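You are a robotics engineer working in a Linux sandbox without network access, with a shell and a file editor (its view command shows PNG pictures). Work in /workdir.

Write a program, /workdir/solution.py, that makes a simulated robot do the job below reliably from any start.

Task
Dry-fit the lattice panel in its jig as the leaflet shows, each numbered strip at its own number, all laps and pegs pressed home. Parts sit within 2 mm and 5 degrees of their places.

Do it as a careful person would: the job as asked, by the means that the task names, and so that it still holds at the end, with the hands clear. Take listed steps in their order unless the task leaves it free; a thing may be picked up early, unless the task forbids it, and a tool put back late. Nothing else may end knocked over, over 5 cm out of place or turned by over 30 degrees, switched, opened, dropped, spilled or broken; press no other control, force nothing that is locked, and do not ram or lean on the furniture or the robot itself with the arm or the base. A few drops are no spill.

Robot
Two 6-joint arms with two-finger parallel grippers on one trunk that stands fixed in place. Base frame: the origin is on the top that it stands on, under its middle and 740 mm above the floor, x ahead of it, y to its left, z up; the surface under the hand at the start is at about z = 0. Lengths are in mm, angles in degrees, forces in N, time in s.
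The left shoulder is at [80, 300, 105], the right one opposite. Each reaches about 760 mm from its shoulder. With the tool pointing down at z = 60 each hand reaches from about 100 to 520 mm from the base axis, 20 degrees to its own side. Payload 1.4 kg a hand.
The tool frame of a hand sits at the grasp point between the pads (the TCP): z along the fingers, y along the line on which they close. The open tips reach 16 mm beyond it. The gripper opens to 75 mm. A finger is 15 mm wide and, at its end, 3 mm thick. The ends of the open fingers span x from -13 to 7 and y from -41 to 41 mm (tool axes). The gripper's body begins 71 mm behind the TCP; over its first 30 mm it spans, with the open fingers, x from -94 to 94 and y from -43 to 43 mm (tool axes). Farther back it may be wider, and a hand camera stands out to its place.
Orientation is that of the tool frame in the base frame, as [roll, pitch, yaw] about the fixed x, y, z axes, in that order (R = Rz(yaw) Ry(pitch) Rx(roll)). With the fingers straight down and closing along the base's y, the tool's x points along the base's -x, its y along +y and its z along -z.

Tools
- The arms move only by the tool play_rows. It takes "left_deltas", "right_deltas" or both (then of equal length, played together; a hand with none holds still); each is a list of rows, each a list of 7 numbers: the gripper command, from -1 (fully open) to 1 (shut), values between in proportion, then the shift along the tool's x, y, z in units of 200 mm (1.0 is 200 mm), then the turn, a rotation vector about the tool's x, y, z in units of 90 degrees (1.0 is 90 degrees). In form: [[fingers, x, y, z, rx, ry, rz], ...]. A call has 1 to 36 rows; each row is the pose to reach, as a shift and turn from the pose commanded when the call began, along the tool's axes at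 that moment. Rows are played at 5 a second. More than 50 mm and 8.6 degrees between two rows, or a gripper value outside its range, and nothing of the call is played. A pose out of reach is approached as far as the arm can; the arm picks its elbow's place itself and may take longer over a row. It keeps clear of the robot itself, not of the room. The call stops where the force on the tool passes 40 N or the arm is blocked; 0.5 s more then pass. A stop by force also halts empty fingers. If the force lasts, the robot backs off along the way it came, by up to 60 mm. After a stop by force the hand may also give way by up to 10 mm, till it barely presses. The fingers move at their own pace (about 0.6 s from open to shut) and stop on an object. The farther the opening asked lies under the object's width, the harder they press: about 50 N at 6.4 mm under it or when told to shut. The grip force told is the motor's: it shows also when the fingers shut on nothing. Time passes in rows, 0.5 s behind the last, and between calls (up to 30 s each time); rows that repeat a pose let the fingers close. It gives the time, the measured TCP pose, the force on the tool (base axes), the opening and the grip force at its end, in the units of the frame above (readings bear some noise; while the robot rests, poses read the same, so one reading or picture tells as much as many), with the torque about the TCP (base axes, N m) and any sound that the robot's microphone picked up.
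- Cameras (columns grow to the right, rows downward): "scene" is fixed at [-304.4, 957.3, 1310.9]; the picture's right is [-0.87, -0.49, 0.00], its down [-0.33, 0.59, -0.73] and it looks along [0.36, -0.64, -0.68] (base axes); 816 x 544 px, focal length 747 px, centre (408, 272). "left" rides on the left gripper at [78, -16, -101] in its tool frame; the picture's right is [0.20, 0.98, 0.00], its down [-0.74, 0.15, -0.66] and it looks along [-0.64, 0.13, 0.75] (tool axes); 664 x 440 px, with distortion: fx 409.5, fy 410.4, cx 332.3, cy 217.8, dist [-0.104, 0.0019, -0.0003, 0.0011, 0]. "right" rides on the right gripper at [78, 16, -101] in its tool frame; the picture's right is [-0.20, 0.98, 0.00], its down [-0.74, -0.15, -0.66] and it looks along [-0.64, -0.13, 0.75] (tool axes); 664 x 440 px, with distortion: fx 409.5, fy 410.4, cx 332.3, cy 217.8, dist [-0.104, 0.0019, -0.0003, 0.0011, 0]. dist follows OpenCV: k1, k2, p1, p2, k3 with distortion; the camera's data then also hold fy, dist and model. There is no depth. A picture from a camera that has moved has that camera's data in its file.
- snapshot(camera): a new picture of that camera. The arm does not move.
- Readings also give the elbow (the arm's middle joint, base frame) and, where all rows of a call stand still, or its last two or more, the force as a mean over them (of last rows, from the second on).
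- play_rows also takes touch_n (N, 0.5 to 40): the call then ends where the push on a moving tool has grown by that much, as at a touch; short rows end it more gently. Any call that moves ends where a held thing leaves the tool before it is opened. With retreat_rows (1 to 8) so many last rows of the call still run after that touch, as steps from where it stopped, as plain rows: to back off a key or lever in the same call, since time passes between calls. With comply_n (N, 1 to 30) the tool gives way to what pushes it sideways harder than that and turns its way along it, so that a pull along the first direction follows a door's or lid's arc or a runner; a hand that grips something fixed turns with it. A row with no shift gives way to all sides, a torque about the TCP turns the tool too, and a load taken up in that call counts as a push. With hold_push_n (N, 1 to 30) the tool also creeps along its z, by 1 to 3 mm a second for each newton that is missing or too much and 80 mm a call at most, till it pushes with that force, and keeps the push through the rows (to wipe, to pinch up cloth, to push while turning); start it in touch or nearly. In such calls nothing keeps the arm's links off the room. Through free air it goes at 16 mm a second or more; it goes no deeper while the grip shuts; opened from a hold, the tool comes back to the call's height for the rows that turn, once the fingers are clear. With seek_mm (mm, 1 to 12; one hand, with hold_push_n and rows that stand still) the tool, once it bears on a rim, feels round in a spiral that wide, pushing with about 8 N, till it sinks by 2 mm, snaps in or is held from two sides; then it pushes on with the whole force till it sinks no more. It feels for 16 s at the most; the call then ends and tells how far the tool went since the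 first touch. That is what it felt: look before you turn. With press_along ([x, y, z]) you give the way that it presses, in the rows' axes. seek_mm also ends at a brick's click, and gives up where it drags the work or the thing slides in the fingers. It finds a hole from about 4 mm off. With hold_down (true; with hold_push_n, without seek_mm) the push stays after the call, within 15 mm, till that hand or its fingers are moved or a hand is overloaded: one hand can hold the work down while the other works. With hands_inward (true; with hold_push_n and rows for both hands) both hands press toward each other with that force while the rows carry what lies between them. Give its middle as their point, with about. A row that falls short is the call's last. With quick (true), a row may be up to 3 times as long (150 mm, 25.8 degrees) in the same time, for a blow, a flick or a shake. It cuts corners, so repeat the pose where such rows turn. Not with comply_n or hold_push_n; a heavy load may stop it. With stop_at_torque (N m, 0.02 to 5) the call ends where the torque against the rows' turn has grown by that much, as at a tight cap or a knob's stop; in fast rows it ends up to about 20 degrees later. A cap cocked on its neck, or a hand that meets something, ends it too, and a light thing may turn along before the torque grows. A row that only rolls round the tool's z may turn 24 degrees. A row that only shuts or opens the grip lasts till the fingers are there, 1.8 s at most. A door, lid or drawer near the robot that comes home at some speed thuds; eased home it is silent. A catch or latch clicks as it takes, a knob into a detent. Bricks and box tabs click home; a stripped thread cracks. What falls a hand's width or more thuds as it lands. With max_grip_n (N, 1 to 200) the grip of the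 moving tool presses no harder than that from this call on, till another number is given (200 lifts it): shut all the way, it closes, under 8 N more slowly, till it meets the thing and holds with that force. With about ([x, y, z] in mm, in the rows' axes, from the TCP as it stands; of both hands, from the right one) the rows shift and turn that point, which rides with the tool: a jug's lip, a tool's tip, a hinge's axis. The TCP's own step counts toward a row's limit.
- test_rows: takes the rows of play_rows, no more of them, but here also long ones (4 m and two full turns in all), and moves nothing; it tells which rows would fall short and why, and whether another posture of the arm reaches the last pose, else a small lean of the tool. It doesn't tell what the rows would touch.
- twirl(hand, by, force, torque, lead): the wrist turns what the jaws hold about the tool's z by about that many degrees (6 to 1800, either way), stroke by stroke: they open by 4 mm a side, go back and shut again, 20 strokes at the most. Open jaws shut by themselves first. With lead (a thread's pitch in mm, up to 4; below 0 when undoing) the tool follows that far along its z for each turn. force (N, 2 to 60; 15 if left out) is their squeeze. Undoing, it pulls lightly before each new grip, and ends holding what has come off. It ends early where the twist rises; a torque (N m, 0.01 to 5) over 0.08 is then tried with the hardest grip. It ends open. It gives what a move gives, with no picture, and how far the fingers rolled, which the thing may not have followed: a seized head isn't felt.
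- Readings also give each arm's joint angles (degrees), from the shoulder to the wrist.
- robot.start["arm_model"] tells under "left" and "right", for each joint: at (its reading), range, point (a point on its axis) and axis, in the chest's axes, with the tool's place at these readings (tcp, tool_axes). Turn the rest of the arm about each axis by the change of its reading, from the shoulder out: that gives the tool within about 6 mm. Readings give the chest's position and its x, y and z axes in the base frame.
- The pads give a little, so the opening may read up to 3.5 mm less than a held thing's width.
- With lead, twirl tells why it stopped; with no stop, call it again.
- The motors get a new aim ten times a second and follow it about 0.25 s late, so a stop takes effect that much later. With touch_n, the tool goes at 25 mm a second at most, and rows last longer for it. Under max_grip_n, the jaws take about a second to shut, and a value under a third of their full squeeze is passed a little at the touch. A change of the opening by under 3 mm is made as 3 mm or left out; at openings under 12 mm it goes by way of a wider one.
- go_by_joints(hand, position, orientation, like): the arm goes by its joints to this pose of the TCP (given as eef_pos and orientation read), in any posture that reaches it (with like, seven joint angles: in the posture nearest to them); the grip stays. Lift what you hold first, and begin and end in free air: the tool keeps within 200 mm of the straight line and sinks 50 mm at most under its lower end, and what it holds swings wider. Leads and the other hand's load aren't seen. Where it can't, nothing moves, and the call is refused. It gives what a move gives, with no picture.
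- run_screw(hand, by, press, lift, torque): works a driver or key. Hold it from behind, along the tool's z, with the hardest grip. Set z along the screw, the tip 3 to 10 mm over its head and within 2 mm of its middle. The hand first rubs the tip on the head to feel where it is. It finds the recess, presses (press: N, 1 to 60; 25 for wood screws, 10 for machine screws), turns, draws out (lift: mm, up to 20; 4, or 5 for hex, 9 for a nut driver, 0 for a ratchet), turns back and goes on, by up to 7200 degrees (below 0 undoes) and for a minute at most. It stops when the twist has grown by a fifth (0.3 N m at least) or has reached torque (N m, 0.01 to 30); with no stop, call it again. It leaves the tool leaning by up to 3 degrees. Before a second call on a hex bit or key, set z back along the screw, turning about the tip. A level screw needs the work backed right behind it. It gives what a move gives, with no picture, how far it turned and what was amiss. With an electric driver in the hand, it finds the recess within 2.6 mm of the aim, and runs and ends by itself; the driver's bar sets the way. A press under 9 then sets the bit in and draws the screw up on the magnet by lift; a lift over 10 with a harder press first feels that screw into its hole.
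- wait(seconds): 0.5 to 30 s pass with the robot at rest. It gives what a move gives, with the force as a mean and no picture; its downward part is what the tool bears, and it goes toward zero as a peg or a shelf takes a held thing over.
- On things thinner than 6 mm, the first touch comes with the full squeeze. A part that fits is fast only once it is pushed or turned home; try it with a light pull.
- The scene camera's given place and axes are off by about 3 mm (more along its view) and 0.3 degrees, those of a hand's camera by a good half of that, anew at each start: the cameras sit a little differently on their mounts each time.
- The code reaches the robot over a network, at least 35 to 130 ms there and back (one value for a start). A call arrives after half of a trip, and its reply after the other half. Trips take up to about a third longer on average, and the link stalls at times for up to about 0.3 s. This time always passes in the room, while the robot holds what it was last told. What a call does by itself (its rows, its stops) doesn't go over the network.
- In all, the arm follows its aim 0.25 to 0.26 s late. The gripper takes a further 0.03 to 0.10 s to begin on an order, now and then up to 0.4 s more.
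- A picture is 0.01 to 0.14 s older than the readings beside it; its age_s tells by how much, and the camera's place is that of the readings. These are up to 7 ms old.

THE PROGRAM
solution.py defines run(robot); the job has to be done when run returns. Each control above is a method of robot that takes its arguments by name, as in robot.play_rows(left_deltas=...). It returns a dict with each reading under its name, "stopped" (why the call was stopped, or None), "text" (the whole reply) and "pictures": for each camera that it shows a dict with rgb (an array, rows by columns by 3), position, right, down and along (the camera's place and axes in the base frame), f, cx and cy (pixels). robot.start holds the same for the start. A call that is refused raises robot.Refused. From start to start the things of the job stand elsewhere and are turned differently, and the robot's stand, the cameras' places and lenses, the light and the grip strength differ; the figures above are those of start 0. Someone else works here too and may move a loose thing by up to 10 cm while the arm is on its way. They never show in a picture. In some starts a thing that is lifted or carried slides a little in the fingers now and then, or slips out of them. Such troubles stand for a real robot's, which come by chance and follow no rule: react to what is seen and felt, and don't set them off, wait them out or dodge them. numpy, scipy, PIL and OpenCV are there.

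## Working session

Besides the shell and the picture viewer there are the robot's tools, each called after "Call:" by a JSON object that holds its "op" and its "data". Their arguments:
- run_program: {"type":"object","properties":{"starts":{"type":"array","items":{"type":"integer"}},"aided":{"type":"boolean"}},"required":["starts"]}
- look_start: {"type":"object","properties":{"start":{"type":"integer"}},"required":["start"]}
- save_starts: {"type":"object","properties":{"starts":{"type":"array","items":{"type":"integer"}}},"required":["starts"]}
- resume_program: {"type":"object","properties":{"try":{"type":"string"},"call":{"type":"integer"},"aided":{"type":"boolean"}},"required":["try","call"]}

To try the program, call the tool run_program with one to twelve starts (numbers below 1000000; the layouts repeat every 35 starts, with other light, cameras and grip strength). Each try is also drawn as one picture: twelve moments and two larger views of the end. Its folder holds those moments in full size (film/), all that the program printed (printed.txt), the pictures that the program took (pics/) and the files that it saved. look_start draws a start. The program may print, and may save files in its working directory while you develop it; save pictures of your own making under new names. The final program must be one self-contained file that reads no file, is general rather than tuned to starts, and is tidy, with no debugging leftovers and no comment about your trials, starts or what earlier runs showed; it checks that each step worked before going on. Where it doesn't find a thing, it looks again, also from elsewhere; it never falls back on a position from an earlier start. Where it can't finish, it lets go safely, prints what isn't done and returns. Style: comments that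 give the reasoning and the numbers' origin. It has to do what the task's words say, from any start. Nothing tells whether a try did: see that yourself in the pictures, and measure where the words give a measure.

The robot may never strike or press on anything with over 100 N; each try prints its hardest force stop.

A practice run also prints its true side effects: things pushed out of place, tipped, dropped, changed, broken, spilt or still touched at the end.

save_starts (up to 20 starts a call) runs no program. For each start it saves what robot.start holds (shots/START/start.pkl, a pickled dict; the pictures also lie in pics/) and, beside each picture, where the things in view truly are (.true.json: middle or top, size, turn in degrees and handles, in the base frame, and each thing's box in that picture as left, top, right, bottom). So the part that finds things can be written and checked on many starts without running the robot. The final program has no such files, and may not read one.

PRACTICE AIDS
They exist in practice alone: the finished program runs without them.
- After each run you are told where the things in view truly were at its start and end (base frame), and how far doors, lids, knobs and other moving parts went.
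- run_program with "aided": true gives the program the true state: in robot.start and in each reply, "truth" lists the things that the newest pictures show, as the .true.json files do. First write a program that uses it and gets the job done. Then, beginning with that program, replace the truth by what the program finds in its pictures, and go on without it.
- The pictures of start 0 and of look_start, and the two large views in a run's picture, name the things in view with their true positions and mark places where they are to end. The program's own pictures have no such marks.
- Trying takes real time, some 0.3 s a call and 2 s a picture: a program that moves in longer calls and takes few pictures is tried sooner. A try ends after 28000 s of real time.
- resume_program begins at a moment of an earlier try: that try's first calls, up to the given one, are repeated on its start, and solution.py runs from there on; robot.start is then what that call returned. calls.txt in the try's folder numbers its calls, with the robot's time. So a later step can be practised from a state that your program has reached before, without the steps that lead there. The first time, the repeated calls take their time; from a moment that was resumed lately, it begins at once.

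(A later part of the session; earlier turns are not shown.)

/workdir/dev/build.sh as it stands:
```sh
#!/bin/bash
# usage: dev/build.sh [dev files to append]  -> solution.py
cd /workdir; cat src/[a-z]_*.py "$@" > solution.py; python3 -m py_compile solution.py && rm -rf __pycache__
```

```bash
cd /workdir && dev/build.sh dev/dbg.py dev/xlib.py dev/x1.py && cat dev/dbg.py dev/xlib.py dev/x1.py && cat src/g_workshop.py
```

```text
# ---- dev only ----
import pickle, time, traceback, io, glob, os
np.set_printoptions(precision=2, suppress=True, linewidth=200)
class Spy:
    def __init__(s, robot): s.r=robot; s.start=robot.start; s.Refused=robot.Refused; s.n=0; s.pics=0; s.truth=None; s.clock=0; s.rows=[]
    def __getattr__(s, name):
        def call(**kw):
            s.n+=1; rep=getattr(s.r,name)(**kw); s.last=rep; s.clock=rep.get('clock',s.clock)
            CALLS.append((s.n,name,kw,{k:v for k,v in rep.items() if k not in ('pictures','text','truth')}))
            if name=='snapshot': s.pics+=1; s.truth=rep.get('truth')
            odd=[l for l in rep['text'].split('\n') if l.strip() and not l.startswith(('left_','right_','chest','clock','left j','right j'))]
            if name!='snapshot' and (rep.get('stopped') or any(w in rep['text'] for w in ('out of reach','sound','heard','click','thud')) or 'seek_mm' in kw): print('  !',s.n,odd)
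            return rep
        return call
SPY=[None]; CALLS=[]; PLAYS=[]
_play=Arm.play
def play(self,aims):
    try: _play(self,aims)
    finally: PLAYS.append(dict(n=SPY[0].n,side=self.side,aims=np.array(aims),q=self.q,plan=self.plan,force=self.force,joints=np.array(SPY[0].last[self.side+'_joint angles']),pos=np.array(SPY[0].last[self.side+'_eef_pos']),load=bool(self.load)))
Arm.play=play
def trace(*a):
    flush()
    if TRACE: print('   ',SPY[0].n,*[round(float(x),2) if isinstance(x,(float,np.floating)) else x for x in a])
TRACE=True
LOOKS=[]
_Fit=Fit
class Fit(_Fit):
    last=None
    def __init__(s,*a): super().__init__(*a); Fit.last=s
_look=Workshop.look
def look(self,arm):
    v=_look(self,arm); f=Fit.last
    if VERBOSE or (f.count>50 and not v.anchored): print('    %d look'%self.robot.n,arm.side,f.x,round(f.share,2),f.count)
    LOOKS.append(dict(n=self.robot.n,side=arm.side,camera=v.camera,q=arm.q,aim=arm.aim,heading=arm.heading,gap=arm.gap,anchored=v.anchored,info=f.information,mount=arm.calibration.mount,load=arm.load and (arm.load[0].kind.name,arm.load[1]),grey=v.grey,
        parts=[(p.kind.name,p.pose,p.fitted) for p in self.parts],truth=self.robot.truth,base=self.base))
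    return v
Workshop.look=look
VERBOSE=False
def listing(w):
    for p in w.parts: print('  ',p.kind.name,None if p.pose is None else untwist(p.pose),p.number or '','fitted' if p.fitted else '')
def dump(): pickle.dump(LOOKS,open('looks.pkl','wb')); pickle.dump((CALLS,PLAYS),open('calls.pkl','wb'))
# checkpoints
def _cls(): return {c.__name__:c for c in globals().values() if isinstance(c,type) and c.__module__==Part.__module__}
def save(w):
    names=_cls()
    class P(pickle.Pickler):
        def persistent_id(s,o):
            if isinstance(o,Kind): return ('kind',o.name)
            if isinstance(o,Spy): return ('robot',)
            if isinstance(o,type) and o.__name__ in names: return ('class',o.__name__)
    keep={}
    for k,v in w.views.items():
        keep[k]=dict(v.__dict__)
        for a in ('rgb','ycc','hue'): v.__dict__.pop(a,None)
        v.hand=[]
    b=w.__dict__.pop('begin',None)
    with open('ck_%d.pkl'%w.robot.n,'wb') as f: P(f).dump(w)
    for k,v in w.views.items(): v.__dict__.update(keep[k])
def load(robot,run,n):
    names=_cls(); spy=Spy(robot); spy.n=n; SPY[0]=spy
    class U(pickle.Unpickler):
        def persistent_load(s,p): return {k.name:k for k in KINDS}[p[1]] if p[0]=='kind' else spy if p[0]=='robot' else names[p[1]]
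    return U(open(glob.glob('/workdir/runs/%s*/ck_%d.pkl'%(run,n))[0],'rb')).load()
def fresh(robot,cls):
    SPY[0]=Spy(robot); return cls(SPY[0])
NOTES=[]
def note(tag,o):
    if tag=='' and NOTES: flush()
    NOTES.append(tag+'%.1f,%.1f,%.1f'%tuple(o[:3]))
def flush():
    if NOTES: print('    sink',len(NOTES),' '.join(NOTES)); NOTES.clear()
def checkpoint(w):
    flush(); save(w); print('ck',w.robot.n,'t',round(w.robot.clock))
def guarded(w,f):
    try: f()
    except Exception: traceback.print_exc()
    flush(); dump()
    print('END calls',w.robot.n,'pics',w.robot.pics,'cpu',round(time.process_time()))
def resumed(robot,run,n):
    w=load(robot,run,n); w.__class__=Builder; w.__dict__.setdefault('setbacks',0)
    w.begin=lambda: None
    return w
def run(robot, job=None):
    w=fresh(robot,Builder)
    import sys
    real=sys.stdout; buf=io.StringIO(); sys.stdout=buf
    def whole():
        try: (job or Builder.build)(w)
        except Trouble as t: print('Giving up:',t)
        finally: w.finish()
    try: guarded(w,whole)
    finally: sys.stdout=real
    open('log.txt','w').write(buf.getvalue())
    L=buf.getvalue().split('\n')
    print('\n'.join(l[:130] for l in L if l.startswith(('Setback','Trying','END','Trace','  File','Not done','Giving')) or 'Error' in l or 'DROPPED' in l or 'tamped' in l)[-1200:])
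# ------------------------------------------------------------------------------------------------
# What is known about the bench, and how the arms look at it
# ------------------------------------------------------------------------------------------------

class Part:
    def __init__(self, kind):
        self.kind = kind
        self.pose = None            # on the bench, in a rack or in the jig; None if held or lost
        self.fitted = False
        self.tallies = np.zeros(7)  # summed evidence for the numbers 1 to 7

    @property
    def thing(self):
        return self.kind.shape, self.pose

    @property
    def number(self):
        """The number on a cross strip, once it has been read beyond doubt."""
        second, best = np.sort(self.tallies)[-2:]
        return int(self.tallies.argmax()) + 1 if best > .8 and best - second > .05 else None


def middle(kind, T):
    return T @ shift(z=kind.height / 2)


class Workshop:
    CELL = 12

    def __init__(self, robot):
        self.robot = robot
        self.arms = [Arm(robot, side) for side in SIDES]
        self.parts = [Part(kind) for kind in KINDS for _ in range(kind.count)]
        self.base = None   # the base frame's pose in the world
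        self.views = {}    # each camera's last picture
        self.setbacks = 0  # since the last part went in
        # How much each cell of the bench is worth a look, and how often it has had one in vain.
        x0, x1, y0, y1 = BENCH_AREA
        self.cells = np.array(list(itertools.product(range(x0 + 20, x1 - 20, self.CELL),
                                                     range(y0 + 20, y1 - 20, self.CELL), [12])))
        self.interest = np.ones(len(self.cells))
        self.puzzled = np.zeros(len(self.cells))

    # ---- the model ----

    def things(self, without=None):
        return FIXTURE + [LEAFLET] + [part.thing for part in self.parts
                                      if part.pose is not None and part is not without]

    def body(self):
        """The robot's mast, and the plates that the arms are screwed to."""
        blocks = [capsule((0, 0, 0), (0, 0, 32), 49), capsule((0, 0, 32), (0, 0, 85), 35),
                  capsule((0, 0, 90), (-155, 0, 550), 25),
                  capsule((-155, 0, 550), (-110, 0, 690), 80)]
        blocks += [block((24, 96), (y - 100, y + 100), (0, 1)) for y in (-300, 300)]
        return [(self.base @ frame, half, radius) for frame, half, radius in blocks]

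    def blocks(self, without=None):
        """Obstacles other than the arms."""
        return self.body() + [(T @ frame, half, radius)
                              for shape, T in self.things(without) + [ROOM]
                              for frame, half, radius in shape.blocks]

    def taken(self, T):
        return any(part.pose is not None and norm(part.pose[:3, 3] - T[:3, 3]) < 12
                   for part in self.parts)

    def space(self, arm, without=None, parked=False, low=0):
        """The obstacles for an arm, with the other one as it stands or as if it were parked."""
        other, = (each for each in self.arms if each is not arm)
        q = self.parking(other) if parked else other.q
        frames = [other.calibration.root @ T for T in links(other.calibration.true_joints(q))]
        balls = {0: [(0, 0, z, 46) for z in (-90, -45, 0, 30)], **LINK_BALLS,
                 5: hand_balls(other.side, other.opening)[-22:]}
        # The robot refuses to bring one arm closer than about 45 mm to the other.
        limbs = [(frames[k] @ pose(ball[:3]), np.zeros(3), ball[3] + (45 if k == 0 else 25))
                 for k in balls for ball in balls[k]]
        limbs.append((frames[5] @ shift(-10, 0, -10), np.array([16, 45, 26]), 25))
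        floor = block((-2000, 2000), (-2000, 2000), (-200, low))
        return Space(arm, self.blocks(without) + limbs + [floor])

    def missing(self, kind=None):
        held = [arm.load[0] for arm in self.arms if arm.load]
        return [part for part in self.parts
                if part.pose is None and part not in held and kind in (None, part.kind)]

    def wonder(self, points, radius, worth):
        """Makes the cells near some points worth a look."""
        points = points[::len(points) // 200 + 1]
        near = norm(self.cells[:, None, :2] - points[:, :2], axis=2).min(1) < radius
        self.interest[near] = np.maximum(self.interest[near], worth * .4 ** self.puzzled[near])
        return near

    def lose(self, part):
        """A part isn't where it was; someone may have moved it by up to 10 cm."""
        self.wonder(apply(part.pose, part.kind.shape.corners), 110, 30)
        part.pose, part.fitted, part.tallies = None, False, np.zeros(7)

    # ---- moving about ----

    @staticmethod
    def parking(arm):
        return PARKED * (SIDES[arm.side], 1, 1, 1, 1, 1.)

    def travel(self, arm, goal, opening=None, alone=True):
        """Takes an arm to a posture, keeping clear of everything; the other arm parks first."""
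        for other in self.arms:
            if alone and other is not arm and np.abs(other.plan - self.parking(other)).max() > 1:
                self.travel(other, self.parking(other), alone=False)
        if arm.adrift:
            arm.anchor()
        opening = arm.opening if opening is None or arm.load else opening
        load = arm.load and (arm.load[0].kind, arm.load[1])
        width = arm.gap if load else max(opening, arm.opening)
        # Until an arm is calibrated, its fingertips may be 25 mm from where they are read.
        margins = (16, 9) if len(arm.calibration.sightings) > 1 else (45, 30)
        space = self.space(arm, low=FENCE + 2)  # a part may have been put anywhere on the bench
        way = next(filter(None, (space.route(goal, width, load, m) for m in margins)), None)
        if way is None:
            raise Trouble(f'no free way for the {arm.side} arm')
        arm.opening = opening
        arm.sweep(way)

    def look_at(self, points, weights=None, arms=None, distances=(230, 330), variety=0.):
        """Takes a picture from where a free hand sees the points best."""
        weights = np.ones(len(points)) if weights is None else weights
        options = []
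        for arm in arms or [arm for arm in self.arms if not arm.load]:
            q, worth = viewpoints(arm, self.views[arm.side], points, weights, distances, 12)
            worth = worth / weights.sum() * (1 - np.abs(q - arm.plan).max(1, initial=0) / 1500)
            for seen, *_ in arm.calibration.sightings[-5:]:
                worth *= 1 - variety * np.exp(-(norm(q - seen, axis=1) / 70) ** 2)
            best = np.argsort(-worth)[:60]
            margin = 25 if len(arm.calibration.sightings) > 1 else 55
            if len(best):
                free = self.space(arm, parked=True).clearance(q[best], 12) > margin
                options += [(worth[k], arm, q[k]) for k in best[free][:3]]
        for _, arm, q in sorted(options, key=lambda option: -option[0]):
            try:
                self.travel(arm, q, 12)
            except Trouble:
                continue
            return self.look(arm)
        raise Trouble('no place to look from')

    # ---- looking ----

    def look(self, arm):
        """A picture from a hand. Whatever shows of the jig in it also calibrates that arm."""
        view = View(self.robot.snapshot(camera=arm.side)['pictures'][arm.side])
        view.grey, self.views[arm.side] = self.views[arm.side].grey, view
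        calibration = arm.calibration
        arm.q = joints(inv(arm.root) @ view.told @ inv(MOUNTS[arm.side]))
        hand = [(gripper_shape(arm.gap), pose())]
        if arm.load:
            hand.append((arm.load[0].kind.shape, arm.load[1]))

        def aim(camera):
            view.camera = camera
            view.hand = [(shape, camera @ inv(calibration.mount) @ T) for shape, T in hand]

        camera, doubt = calibration.expect(arm.q, arm.heading)
        aim(camera)
        known = [part for part in self.parts if part.pose is not None]
        landmarks = FIXTURE + [part.thing for part in known if part.fitted]
        others = [LEAFLET] + [part.thing for part in known if not part.fitted] + view.hand
        if len(calibration.sightings) < 2:
            others += STOCK
        else:
            doubt = 4 * doubt
        fit = Fit(view, landmarks, others, camera, doubt)
        view.anchored = fit.share > .45 and fit.count > (50 if calibration.sightings else 200)
        if view.anchored:
            aim(camera @ inv(twist(fit.x)))
            calibration.learn(arm.q, arm.heading, view.camera, fit.information)
        return view

    def survey(self, view, without=None):
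        survey = Survey(view, self.things(without))
        grey = survey.bench_hue()
        if grey is not None and len(view.hand):
            view.grey = grey
            survey.red = view.redness()[::survey.STEP, ::survey.STEP]
        return survey

    def match(self, survey, kind, T, spread):
        """Fits a part near a pose: the fitted pose and a score, or None if it isn't there."""
        fit = Fit(survey.view, [(kind.shape, T)], survey.things, middle(kind, T), variances(*spread))
        T = fit.move @ T
        silhouette = survey.silhouette(kind, T)
        share, count = (.2, 10) if kind is PEG else (.4, 20)  # a round peg has soft edges
        if fit.share < share or fit.count < count or survey.coloured(kind, silhouette) < .6:
            return None
        # Wood right beside it means that the true part is longer, or lies elsewhere.
        if survey.coloured(STILE, survey.rim(silhouette)) > .06:
            return None
        return T, (fit.share - .3) * fit.count

    def shown(self, survey, kind, T):
        """How much of a part's length is in view, and how many of its ends."""
        points = apply(T, [(x, 0, kind.height) for x in np.linspace(-.5, .5, 21) * kind.length])
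        xy, depth = survey.view.project(points)
        seen = survey.view.inside(xy, 6) & (cast(survey.view.camera, survey.things, xy)[0] > depth - 3)
        return seen.mean(), int(seen[0]) + int(seen[-1])

    def identify(self, survey, patch):
        """The missing part that a patch of wood is, with its pose; None if that isn't clear."""
        support = np.percentile(survey.points[patch][:, 2], 40)
        found = []
        for kind in KINDS:
            if kind is PEG or not self.missing(kind):
                continue
            frame, length, _ = survey.outline(patch, support + kind.height / 2)
            spare = (kind.length - length) / 2
            if spare < -12:
                continue
            flips = (0, 180) if len(kind.alike) == 1 else (0,)
            for offset, flip in itertools.product((0,) if spare < 5 else (-spare, spare), flips):
                T = frame @ shift(offset, 0, -kind.height / 2) @ turn(Z, flip)
                if survey.coloured(kind, survey.silhouette(kind, T)) > .45:
                    result = self.match(survey, kind, T, (5, 3, 1, .3, .3, 2))
                    found += [(result[1], kind, result[0])] if result else []
        if found:
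            _, kind, T = max(found, key=lambda each: each[0])
            share, ends = self.shown(survey, kind, T)
            if ends == 2 and share > .6 or ends == 1 and share * kind.length > 200:
                return self.missing(kind)[0], T
        return None

    def take_stock(self, view):
        """Updates all that is known about the loose parts from a hand's picture."""
        for part in self.parts:
            if part.pose is not None and not part.fitted:
                survey = self.survey(view, part)
                silhouette = survey.silhouette(part.kind, part.pose)
                if self.well_seen(survey, part.kind, part.pose) \
                        and survey.coloured(part.kind, silhouette) < .3:
                    self.lose(part)
        survey = self.survey(view)
        for kind, slots in SLOTS.items():
            for slot in slots:
                if self.taken(slot) or not self.missing(kind) or not self.well_seen(survey, kind, slot):
                    continue
                if self.match(survey, kind, slot, (1.2 if kind is not PEG else .3, .4, .4, .3, .3, .3)):
                    self.missing(kind)[0].pose = slot
                    survey = self.survey(view)
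        for _ in range(6):
            found = next(filter(None, (self.identify(survey, patch)
                                       for patch in survey.strays()[:5])), None)
            if found is None:
                break
            found[0].pose = found[1]
            survey = self.survey(view)
        for part in self.parts:
            if part.kind is CROSS and part.pose is not None and not part.fitted:
                self.read_number(view, part)

        xy, depth = view.project(self.cells)
        seen = view.inside(xy, 15) & (depth < 500) & (view.camera[2, 3] > .45 * depth)
        seen[seen] = cast(view.camera, view.hand + [LEAFLET], xy[seen])[0] > depth[seen] - 5
        self.interest[seen] *= .02
        for patch in survey.strays():
            self.puzzled[self.wonder(view.on_plane(survey.rays[patch], 12), 45, 100)] += 1

    def well_seen(self, survey, kind, T):
        centre = middle(kind, T)[:3, 3]
        eye = survey.view.camera[:3, 3] - centre
        return self.shown(survey, kind, T)[0] > .6 and norm(eye) < 420 and eye[2] > .45 * norm(eye)

    def read_number(self, view, part):
        scores = tally_scores(view, part.pose, self.things(part) + view.hand)
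        if scores is not None and scores.max() > part.tallies.max():
            part.tallies = scores

    def read_numbers(self):
        """Looks closer at the cross strips whose numbers are in doubt."""
        strips = [part for part in self.parts if part.kind is CROSS and part.pose is not None]
        for _ in range(10):
            numbers = [part.number for part in strips]
            doubtful = [part for part in strips if not part.fitted
                        and (part.number is None or numbers.count(part.number) > 1)]
            if not doubtful:
                return
            for part in doubtful:
                part.tallies = np.zeros(7)
            bars = [(x, 0, CROSS.height) for x in (-16, 0, 16)]
            points = np.vstack([apply(part.pose, bars) for part in doubtful])
            self.take_stock(self.look_at(points, distances=(150, 230), variety=.5))
            strips = [part for part in strips if part.pose is not None]

    def scan_scene(self):
        """Notes where the scene camera, too coarse to tell parts apart, shows unexplained wood."""
        view = View(self.robot.snapshot(camera='scene')['pictures']['scene'])
        view.camera, view.grey = self.views['scene'].camera, self.views['scene'].grey
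        survey = Survey(view, self.things())
        for patch in survey.strays():
            self.wonder(view.on_plane(survey.rays[patch], 9), 25, 100)

    def search(self, wanted):
        """Looks about until the wanted parts are found; says whether they are."""
        for attempt in range(30):
            if all(part.pose is not None for part in wanted):
                return True
            if attempt % 10 == 5:
                self.scan_scene()
            self.interest = np.maximum(self.interest, .01)
            chosen = RANDOM.choice(len(self.cells), 400, p=self.interest / self.interest.sum())
            try:
                self.take_stock(self.look_at(self.cells[chosen]))
            except Trouble:
                self.interest[chosen] *= .3
        return all(part.pose is not None for part in wanted)

    def begin(self):
        """Finds the jig, and calibrates both arms on it."""
        self.views = {name: View(picture) for name, picture in self.robot.start['pictures'].items()}
        jig = find_jig(self.views['scene'])
        for arm in self.arms:  # up and back, which is safe wherever things stand
            arm.anchor()
            arm.sweep([raised(arm.plan, 80), self.parking(arm)])
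        for _ in range(3):
            view = View(self.robot.snapshot(camera='scene')['pictures']['scene'])
            found = find_jig(view)
            if found is not None:
                jig, self.views['scene'] = found, view
                break
        if jig is None:
            raise Trouble('the jig was not found')
        self.base = inv(jig)
        for arm in self.arms:
            arm.calibration = Calibration(self.base @ arm.root, MOUNTS[arm.side])
        self.scan_scene()
        self.wonder(np.array(PEG_SLOTS)[:, :3, 3], 25, 200)  # too pale to show in that picture
        for arm in self.arms:
            # The jig's half and the racks on this arm's side, from five different directions.
            ys = (-190, 50) if arm.side == 'right' else (50, 420)
            points = np.array(list(itertools.product(np.linspace(-110, 170, 8),
                                                     np.linspace(*ys, 8), [FENCE])))
            for _ in range(12):
                view = self.look_at(points, arms=[arm], distances=(200, 330), variety=.9)
                if len(arm.calibration.sightings) > 2:
                    self.take_stock(view)
                if len(arm.calibration.sightings) == 5:
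                    break
            else:
                raise Trouble(f'the {arm.side} camera does not make out the jig')
        # The arms now know better than the scene camera where the robot stands.
        misses = [(arm.calibration.root - self.base @ arm.root)[:3, 3] for arm in self.arms]
        self.base = pose(np.mean(misses, 0) * (1, 1, 0)) @ self.base
```

```bash
cd /workdir && cat src/d_arm.py
```

```text
# ------------------------------------------------------------------------------------------------
# An arm's build: the joint axes of robot.start['arm_model'], the gripper as pictures show it
# ------------------------------------------------------------------------------------------------

SIDES = {'left': 1, 'right': -1}
UPPER_ARM, FOREARM, WRIST = 264, (-60, 245), 74
DOWN = turn(Y, 180)                     # tool axes with the fingers pointing down
TOOL = shift(-44, 0, -166.3) @ DOWN     # the TCP lies 44 mm beside the roll axis
TIP = 16                                # from the TCP to the fingertips
# Where the hand cameras are told to sit, in the tool's axes.
MOUNTS = {'left': twist([78.4, -15.8, -101.5, -34.354, -27.971, 74.70]),
          'right': twist([78.4, 15.9, -101.5, -29.514, -36.2475, 96.824])}
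# The joints' ranges; the elbow is straight at 14 degrees, and is kept well bent.
LOWEST, HIGHEST = np.array([-148, -88, 26, -88, -88, -118]), np.array([148, 118, 175, 88, 88, 118])


def links(q):
    """The frames behind the six joints, seen from the arm's root; the last one is the tool's."""
    q = np.moveaxis(q, -1, 0)
    return list(itertools.accumulate(
        [turn(Z, q[0]), shift(20) @ turn(Y, q[1]), shift(z=UPPER_ARM) @ turn(Y, q[2]),
         shift(FOREARM[0], 0, FOREARM[1]) @ turn(Y, q[3] - 180), shift(z=-WRIST) @ turn(X, q[4]),
         turn(Z, q[5]) @ TOOL], np.matmul))


def joints(tool):
    """The joint angles for a tool pose seen from the root, elbow up; NaN where out of reach."""
    flange = tool @ inv(TOOL)
    x, y, z = np.moveaxis(flange[..., :3, 3], -1, 0)
    swing = np.arctan2(y, x)
    M = turn(Z, -np.degrees(swing)) @ flange
    pitch = np.arctan2(M[..., 0, 2], M[..., 2, 2])
    out, up = np.hypot(x, y) - 20 + WRIST * np.sin(pitch), z + WRIST * np.cos(pitch)
    forearm = np.hypot(*FOREARM)
    cosine = (out ** 2 + up ** 2 - UPPER_ARM ** 2 - forearm ** 2) / (2 * UPPER_ARM * forearm)
    bend = np.arccos(np.where(np.abs(cosine) <= 1, cosine, np.nan))
    shoulder = np.arctan2(out, up) - np.arctan2(forearm * np.sin(bend),
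                                                UPPER_ARM + forearm * cosine)
    elbow = bend + np.arctan2(-FOREARM[0], FOREARM[1])
    return np.degrees(np.stack([swing, shoulder, elbow, pitch + np.pi - shoulder - elbow,
                                np.arcsin(-M[..., 1, 2].clip(-1, 1)),
                                np.arctan2(M[..., 1, 0], M[..., 1, 1])], -1))


def leeway(q):
    """Degrees to the nearest joint limit."""
    return np.nan_to_num(np.minimum(q - LOWEST, HIGHEST - q).min(-1), nan=-99)


def torques(frames, point, force):
    """What a force at a point does to each joint (N m), all seen from the arm's root."""
    axes = np.stack([T[..., :3, axis] for T, axis in zip(frames, (Z, Y, Y, Y, X))]
                    + [-frames[5][..., :3, Z]], -2)
    pivots = np.stack([T[..., :3, 3] for T in frames[:5] + frames[4:5]], -2)
    return (np.cross(point[..., None, :] - pivots, force) * axes).sum(-1) / 1000


def own_weight(q):
    """The joint torques of the arm's own weight. Rough masses do, as only their trend is used."""
    frames = links(q)
    _, shoulder, elbow, wrist, yaw, tool = (T[..., :3, 3] for T in frames)
    masses = ((1, (shoulder + elbow) / 2, 1.4), (2, (elbow + wrist) / 2, 1), (3, yaw, .4),
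              (5, .36 * tool + .64 * yaw, .9))
    return sum(torques(frames, point, (0, 0, -9.81 * kg)) * (np.arange(6) <= last)
               for last, point, kg in masses)


# A finger by its cross-sections: tool z, x of its back edge, thickness. Its front is at x = 5.5.
FINGER = np.array([(16, -6, 2.7), (-10, -22, 8.5), (-35, -48, 19), (-62, -94, 30)])


def gripper_shape(opening):
    """What the gripper hides in its own camera's picture, with 2 mm to spare."""
    shape = Shape()
    for side in (-1, 1):
        rings = [[(x, side * (opening / 2 + y), z + 2) for x in (back - 2, 7.5)
                  for y in (-2, thickness + 2)] for z, back, thickness in FINGER]
        for lower, upper in zip(rings, rings[1:]):
            shape.hull(lower + upper, BLACK)
        shape.hull([(x, side * y, z) for x in (-94, 7.5) for z in (-52, -80)
                    for y in (opening / 2 - 2, opening / 2 + 29)], BLACK)
    shape.hull([(x, y - opening / 2, z) for x in (-3, 7) for y in (-28, 38) for z in (-61, -75)],
               BLACK)
    shape.hull([(x, y, z) for x in (0, 5) for y in (-70, 70) for z in (-68, -90)], BLACK)
    return shape


def hand_balls(side, opening):
    """Balls (x, y, z, radius) that fill the hand, in the tool's axes; bulky bits get some room."""
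    balls = []
    for z in (14.6, 11, 6.5, 1, -6, -14, -24, -37, -54):
        back, thickness = (np.interp(-z, -FINGER[:, 0], FINGER[:, k]) for k in (1, 2))
        radius = thickness / 2
        balls += [(x, sign * (opening / 2 + radius), z, radius) for sign in (-1, 1)
                  for x in np.linspace(back + radius, 5.5 - radius, 4)]
    balls += [(x, y, -77, 19) for x in (-80, -44, -8) for y in (-32, 0, 32)]
    balls += [(-44, 0, z, 38) for z in (-110, -145)]
    balls += [(x, -SIDES[side] * 16, -115, radius) for x, radius in ((20, 14), (50, 14), (87, 27))]
    return np.array(balls)


# Balls that fill the arm, for each link of links() in its own axes, with 5 mm to spare.
LINK_BALLS = {1: [(0, 0, z, 45) for z in (70, 135, 200)] + [(0, 0, 264, 62)],
              2: [(-55, 0, 35, 55), (-60, 0, 105, 43), (-60, 0, 175, 40), (-60, 0, 245, 45)],
              3: [(0, 0, -WRIST, 42), (85, 0, -WRIST, 46)]}
# Folded up and back, the arm is clear of the bench, of the walls and of the other arm's work.
PARKED = np.array([20, -45, 100, 84, 0, 0])


class Calibration:
    """Where the tool truly is for given readings, learnt from pictures of the jig.

    The unknowns, six of each, with what is usual for these arms: the pose of the root, the
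    joints' zero errors, their bending under load (degrees per N m), their play (degrees to either
    side), and the pose of the camera on its mount.
    """

    USUAL = np.array([0] * 12 + [0, .04, 0, .75, .8, 0] + [.13, .04, .03, .05, .06, .03] + [0] * 6)
    SPREAD = np.array([8, 8, 5, .7, .7, .7, 1.5, 1, 1, 2.5, 3, 3, 0, .04, .06, .3, .3, 0,
                       .06, .03, .03, .03, .03, .03, 1.2, 1.2, 1.2, .17, .17, .17])
    SCATTER = np.array([.3, .3, .3, .06, .06, .06])  # what this model leaves unexplained

    def __init__(self, root, mount):
        self.nominal_root, self.nominal_mount = root, mount
        self.z = np.zeros(len(self.USUAL))  # the unknowns, in units of their spread
        self.covariance = np.eye(len(self.z))
        self.sightings = []

    def unknowns(self, z=None):
        return np.split(self.USUAL + self.SPREAD * (self.z if z is None else z), 5, -1)

    @property
    def root(self):
        return self.nominal_root @ twist(self.unknowns()[0])

    @property
    def mount(self):
        return self.nominal_mount @ twist(self.unknowns()[4])

    def true_joints(self, q, heading=0, z=None):
        _, zero, bending, play, _ = self.unknowns(z)
        return q + zero + bending * own_weight(q) - play * heading

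    def readings(self, true, heading=0):
        q = 2 * true - self.true_joints(true, heading)
        return q + true - self.true_joints(q, heading)

    def tool(self, q, heading=0):
        return self.root @ links(self.true_joints(q, heading))[-1]

    def camera(self, q, heading, z):
        root, *_, mount = self.unknowns(z)
        return (self.nominal_root @ twist(root) @ links(self.true_joints(q, heading, z))[-1]
                @ self.nominal_mount @ twist(mount))

    def slopes(self, q, heading):
        """The camera's poses for stacked readings, and their twists for each unknown."""
        step = 1e-3
        trials = self.z + np.vstack([0 * self.z, step * np.eye(len(self.z))])
        cameras = self.camera(q[:, None], heading[:, None], trials)
        twists = untwist(inv(cameras[:, :1]) @ cameras[:, 1:])
        return cameras[:, 0], twists.swapaxes(1, 2) / step

    def expect(self, q, heading):
        """The camera's pose, and the covariance of a twist about it."""
        (camera,), (J,) = self.slopes(q[None], heading[None])
        return camera, J @ self.covariance @ J.T + variances(*2 * self.SCATTER)

    def learn(self, q, heading, camera, information):
        """Adds a measured camera pose. Those taken near the newest one count most."""
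        self.sightings.append((q, heading, camera, np.linalg.inv(information + 1e-6 * np.eye(6))))
        qs, headings, cameras, covariances = (np.array(a) for a in zip(*self.sightings))
        distance = np.tanh(norm(qs - q, axis=1) / 30)
        firmness = np.linalg.inv(covariances + variances(*self.SCATTER)
                                 * (1 + 8 * distance[:, None, None]))
        for count in range(4):
            expected, J = self.slopes(qs, headings)
            misses = untwist(inv(expected) @ cameras)
            surprise = np.einsum('ni,nij,nj->n', misses, firmness, misses) if count else 0 * distance
            weighted = J.swapaxes(1, 2) @ firmness / (1 + surprise / 16)[:, None, None]
            self.covariance = np.linalg.inv((weighted @ J).sum(0) + np.eye(len(self.z)))
            self.z = self.z + self.covariance @ ((weighted @ misses[..., None]).sum(0)[:, 0]
                                                 - self.z)


class Trouble(Exception):
    """A step didn't go as planned; the caller looks again and makes a new plan."""


class Arm:
    """Moves one arm along paths of joint readings. Poses given to it are true world poses."""

    FRICTION = np.array([.18, .55, .35, .22, .22, .25])  # degrees by which the joints trail
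    STIFFNESS = np.radians([80, 80, 80, 10, 10, 10])  # N m per degree of that trailing

    def __init__(self, robot, side):
        self.robot, self.side = robot, side
        self.root = shift(60, 300 * SIDES[side], 105)  # in the base frame
        self.calibration = self.load = None
        self.heading = np.zeros(6)  # which way each joint last moved, -1 to 1
        self.opening = 75
        self.read(robot.start)
        self.plan = self.aim = self.q  # where the joints should be, and what they are told
        self.adrift = True             # the pose that the robot counts rows from isn't known

    def read(self, reply):
        axes = Rotation.from_euler('xyz', reply[self.side + '_orientation'], degrees=True)
        self.q = joints(inv(self.root) @ pose(reply[self.side + '_eef_pos'], axes.as_matrix()))
        self.gap = reply[self.side + '_opening']
        self.force = np.array(reply[self.side + '_contact_force'])

    @property
    def tool(self):
        return self.calibration.tool(self.q, self.heading)

    @property
    def planned(self):
        return self.calibration.tool(self.plan, self.heading)

    def solve(self, tools, heading=0):
        true = joints(inv(self.calibration.root) @ tools)
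        return self.calibration.readings(true, heading)

    def anchor(self):
        """Rows count from the commanded pose; go_by_joints is the way to set that outright."""
        tool = self.root @ links(self.plan)[-1]
        angles = Rotation.from_matrix(tool[:3, :3]).as_euler('xyz', degrees=True)
        try:
            self.read(self.robot.go_by_joints(hand=self.side, position=tool[:3, 3].tolist(),
                                              orientation=angles.tolist()))
        except self.robot.Refused:
            return
        self.aim, self.adrift = self.plan, False

    def play(self, aims):
        """Sends joint aims as rows, five a second, with more in between where steps are long."""
        tools = links(np.array([self.aim, *aims]))[-1]
        steps = untwist(inv(tools[:-1]) @ tools[1:])
        counts = np.maximum(norm(steps[:, :3], axis=1) / 46, norm(steps[:, 3:], axis=1) / 8) + 1
        aims = np.vstack([np.linspace(a, b, int(count) + 1)[1:]
                          for a, b, count in zip([self.aim, *aims], aims, counts)])
        for start in range(0, len(aims), 36):
            batch = np.array(aims[start:start + 36])
            steps = untwist(inv(links(self.aim)[-1]) @ links(batch)[-1])
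            rows = np.c_[np.full(len(batch), 1 - self.opening / 37.5),
                         steps[:, :3] / 200, steps[:, 3:] / 90]
            before = self.q
            try:
                reply = self.robot.play_rows(**{self.side + '_deltas': rows.tolist()})
            except self.robot.Refused as refusal:
                self.plan = self.aim
                raise Trouble(f'the {self.side} arm refused a move: {refusal}')
            self.read(reply)
            # A joint turns back only once its aim has crossed the band of friction.
            follower = before
            for aim in batch:
                moved = follower.clip(aim - self.FRICTION, aim + self.FRICTION) - follower
                follower, self.heading = follower + moved, (self.heading + moved / .15).clip(-1, 1)
            self.aim = batch[-1]
            if reply['stopped'] or 'out of reach' in reply['text']:
                self.plan = self.aim = self.q
                self.adrift = True
                raise Trouble(f'the {self.side} arm was stopped: {reply["stopped"] or "at its reach"}')
            if self.load and not self.holds(self.load[0].kind):
                self.plan = self.aim
                raise Trouble(f'the {self.load[0].kind.name} has slipped out of the fingers')

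    def follow(self, path):
        """Plays a path with each aim a little ahead of its joint, to make up for the friction."""
        lead = (self.aim - self.plan - self.bearing(self.plan)).clip(-self.FRICTION, self.FRICTION)
        aims = []
        for step in np.diff([self.plan, *path], axis=0):
            lead = (lead + step / .08 * self.FRICTION).clip(-self.FRICTION, self.FRICTION)
            aims.append(lead)
        self.plan = path[-1]
        self.play(path + np.array(aims) + self.bearing(path))

    def bearing(self, q):
        """How far the aims have to lie beyond the joints to carry the load."""
        if not self.load:
            return 0
        part, seat = self.load
        frames = links(q)
        return torques(frames, (frames[-1] @ seat)[..., :3, 3], (0, 0, part.kind.weight)) \
            / self.STIFFNESS

    def sweep(self, waypoints):
        """Goes through waypoints by the joints, easing in and out so that no corner is cut."""
        path = []
        for a, b in zip([self.plan, *waypoints], waypoints):
            tools = links(np.linspace(a, b, 11))[-1]
            steps = untwist(inv(tools[:-1]) @ tools[1:])
            # Rows may be 50 mm and 8.6 degrees apart; the easing is 1.5 times as fast mid-way.
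            rows = 15 * max(norm(steps[:, :3], axis=1).max() / 42,
                            norm(steps[:, 3:], axis=1).max() / 7.2)
            t = np.linspace(0, 1, int(rows) + 3)[1:, None]
            path += list(a + (b - a) * t * t * (3 - 2 * t))
        self.follow(np.array(path + path[-1:]))

    def line(self, target, step=8):
        """The readings along a straight line of the tool, so many mm apart at the most."""
        start = self.planned
        way = untwist(inv(start) @ target)
        count = int(max(norm(way[:3]) / step, norm(way[3:]) / step * 3)) + 1
        path = self.solve(start @ twist(way * np.arange(1, count + 1)[:, None] / count),
                          self.heading)
        if leeway(path).min() < 0:
            raise Trouble(f'the {self.side} arm does not reach that far')
        return path

    def move(self, *targets, step=8):
        start, path = self.plan, []
        try:
            for target in targets:
                path += list(self.line(target, step))
                self.plan = path[-1]
        finally:
            self.plan = start
        self.follow(np.array(path + path[-1:]))

    def descend(self, tool, heights):
        """Comes down over a pose in stages, each making up for half of what the last one missed.

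        That leaves about 0.6 mm of error. Returns the pose to aim at in place of tool.
        """
        trim = np.zeros(6)
        for height in heights:
            self.move(up(tool, height) @ twist(trim), step=3)
            trim = (trim - untwist(inv(up(tool, height)) @ self.tool) / 2).clip(-3, 3)
        return tool @ twist(trim)

    def exert(self, T, loads, target=None):
        """Pushes at T, by rows of forces and a torque about its z.

        The tool meanwhile stays as planned, or goes on to a target nearby.
        """
        frames = links(self.calibration.true_joints(self.plan))
        T = inv(self.calibration.root) @ T
        units = [torques(frames, T[:3, 3], T[:3, axis]) for axis in (X, Y, Z)]
        units.append(torques(frames, T[:3, 3] + 1000 * T[:3, X], T[:3, Y]) - units[Y])
        end = self.plan if target is None else self.line(target)[-1]
        path, self.plan = np.linspace(self.plan, end, len(loads)), end
        self.play(path + self.bearing(end) + loads @ np.array(units) / self.STIFFNESS)

    def relax(self):
        """Takes all push off the joints."""
        self.plan = self.q
        self.play([self.q] * 2)

    def grip(self, opening):
        """Moves the fingers. Aims that lead would let the arm creep on as they shake it."""
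        self.opening, self.plan = opening, self.q
        self.play([self.q] * 3)

    def holds(self, kind):
        return -3.6 < self.gap - kind.width < 2  # the pads give by up to 3.5 mm

    def offset(self, T):
        """Where the held part is, as a twist from T."""
        return untwist(inv(T) @ self.tool @ self.load[1])
```

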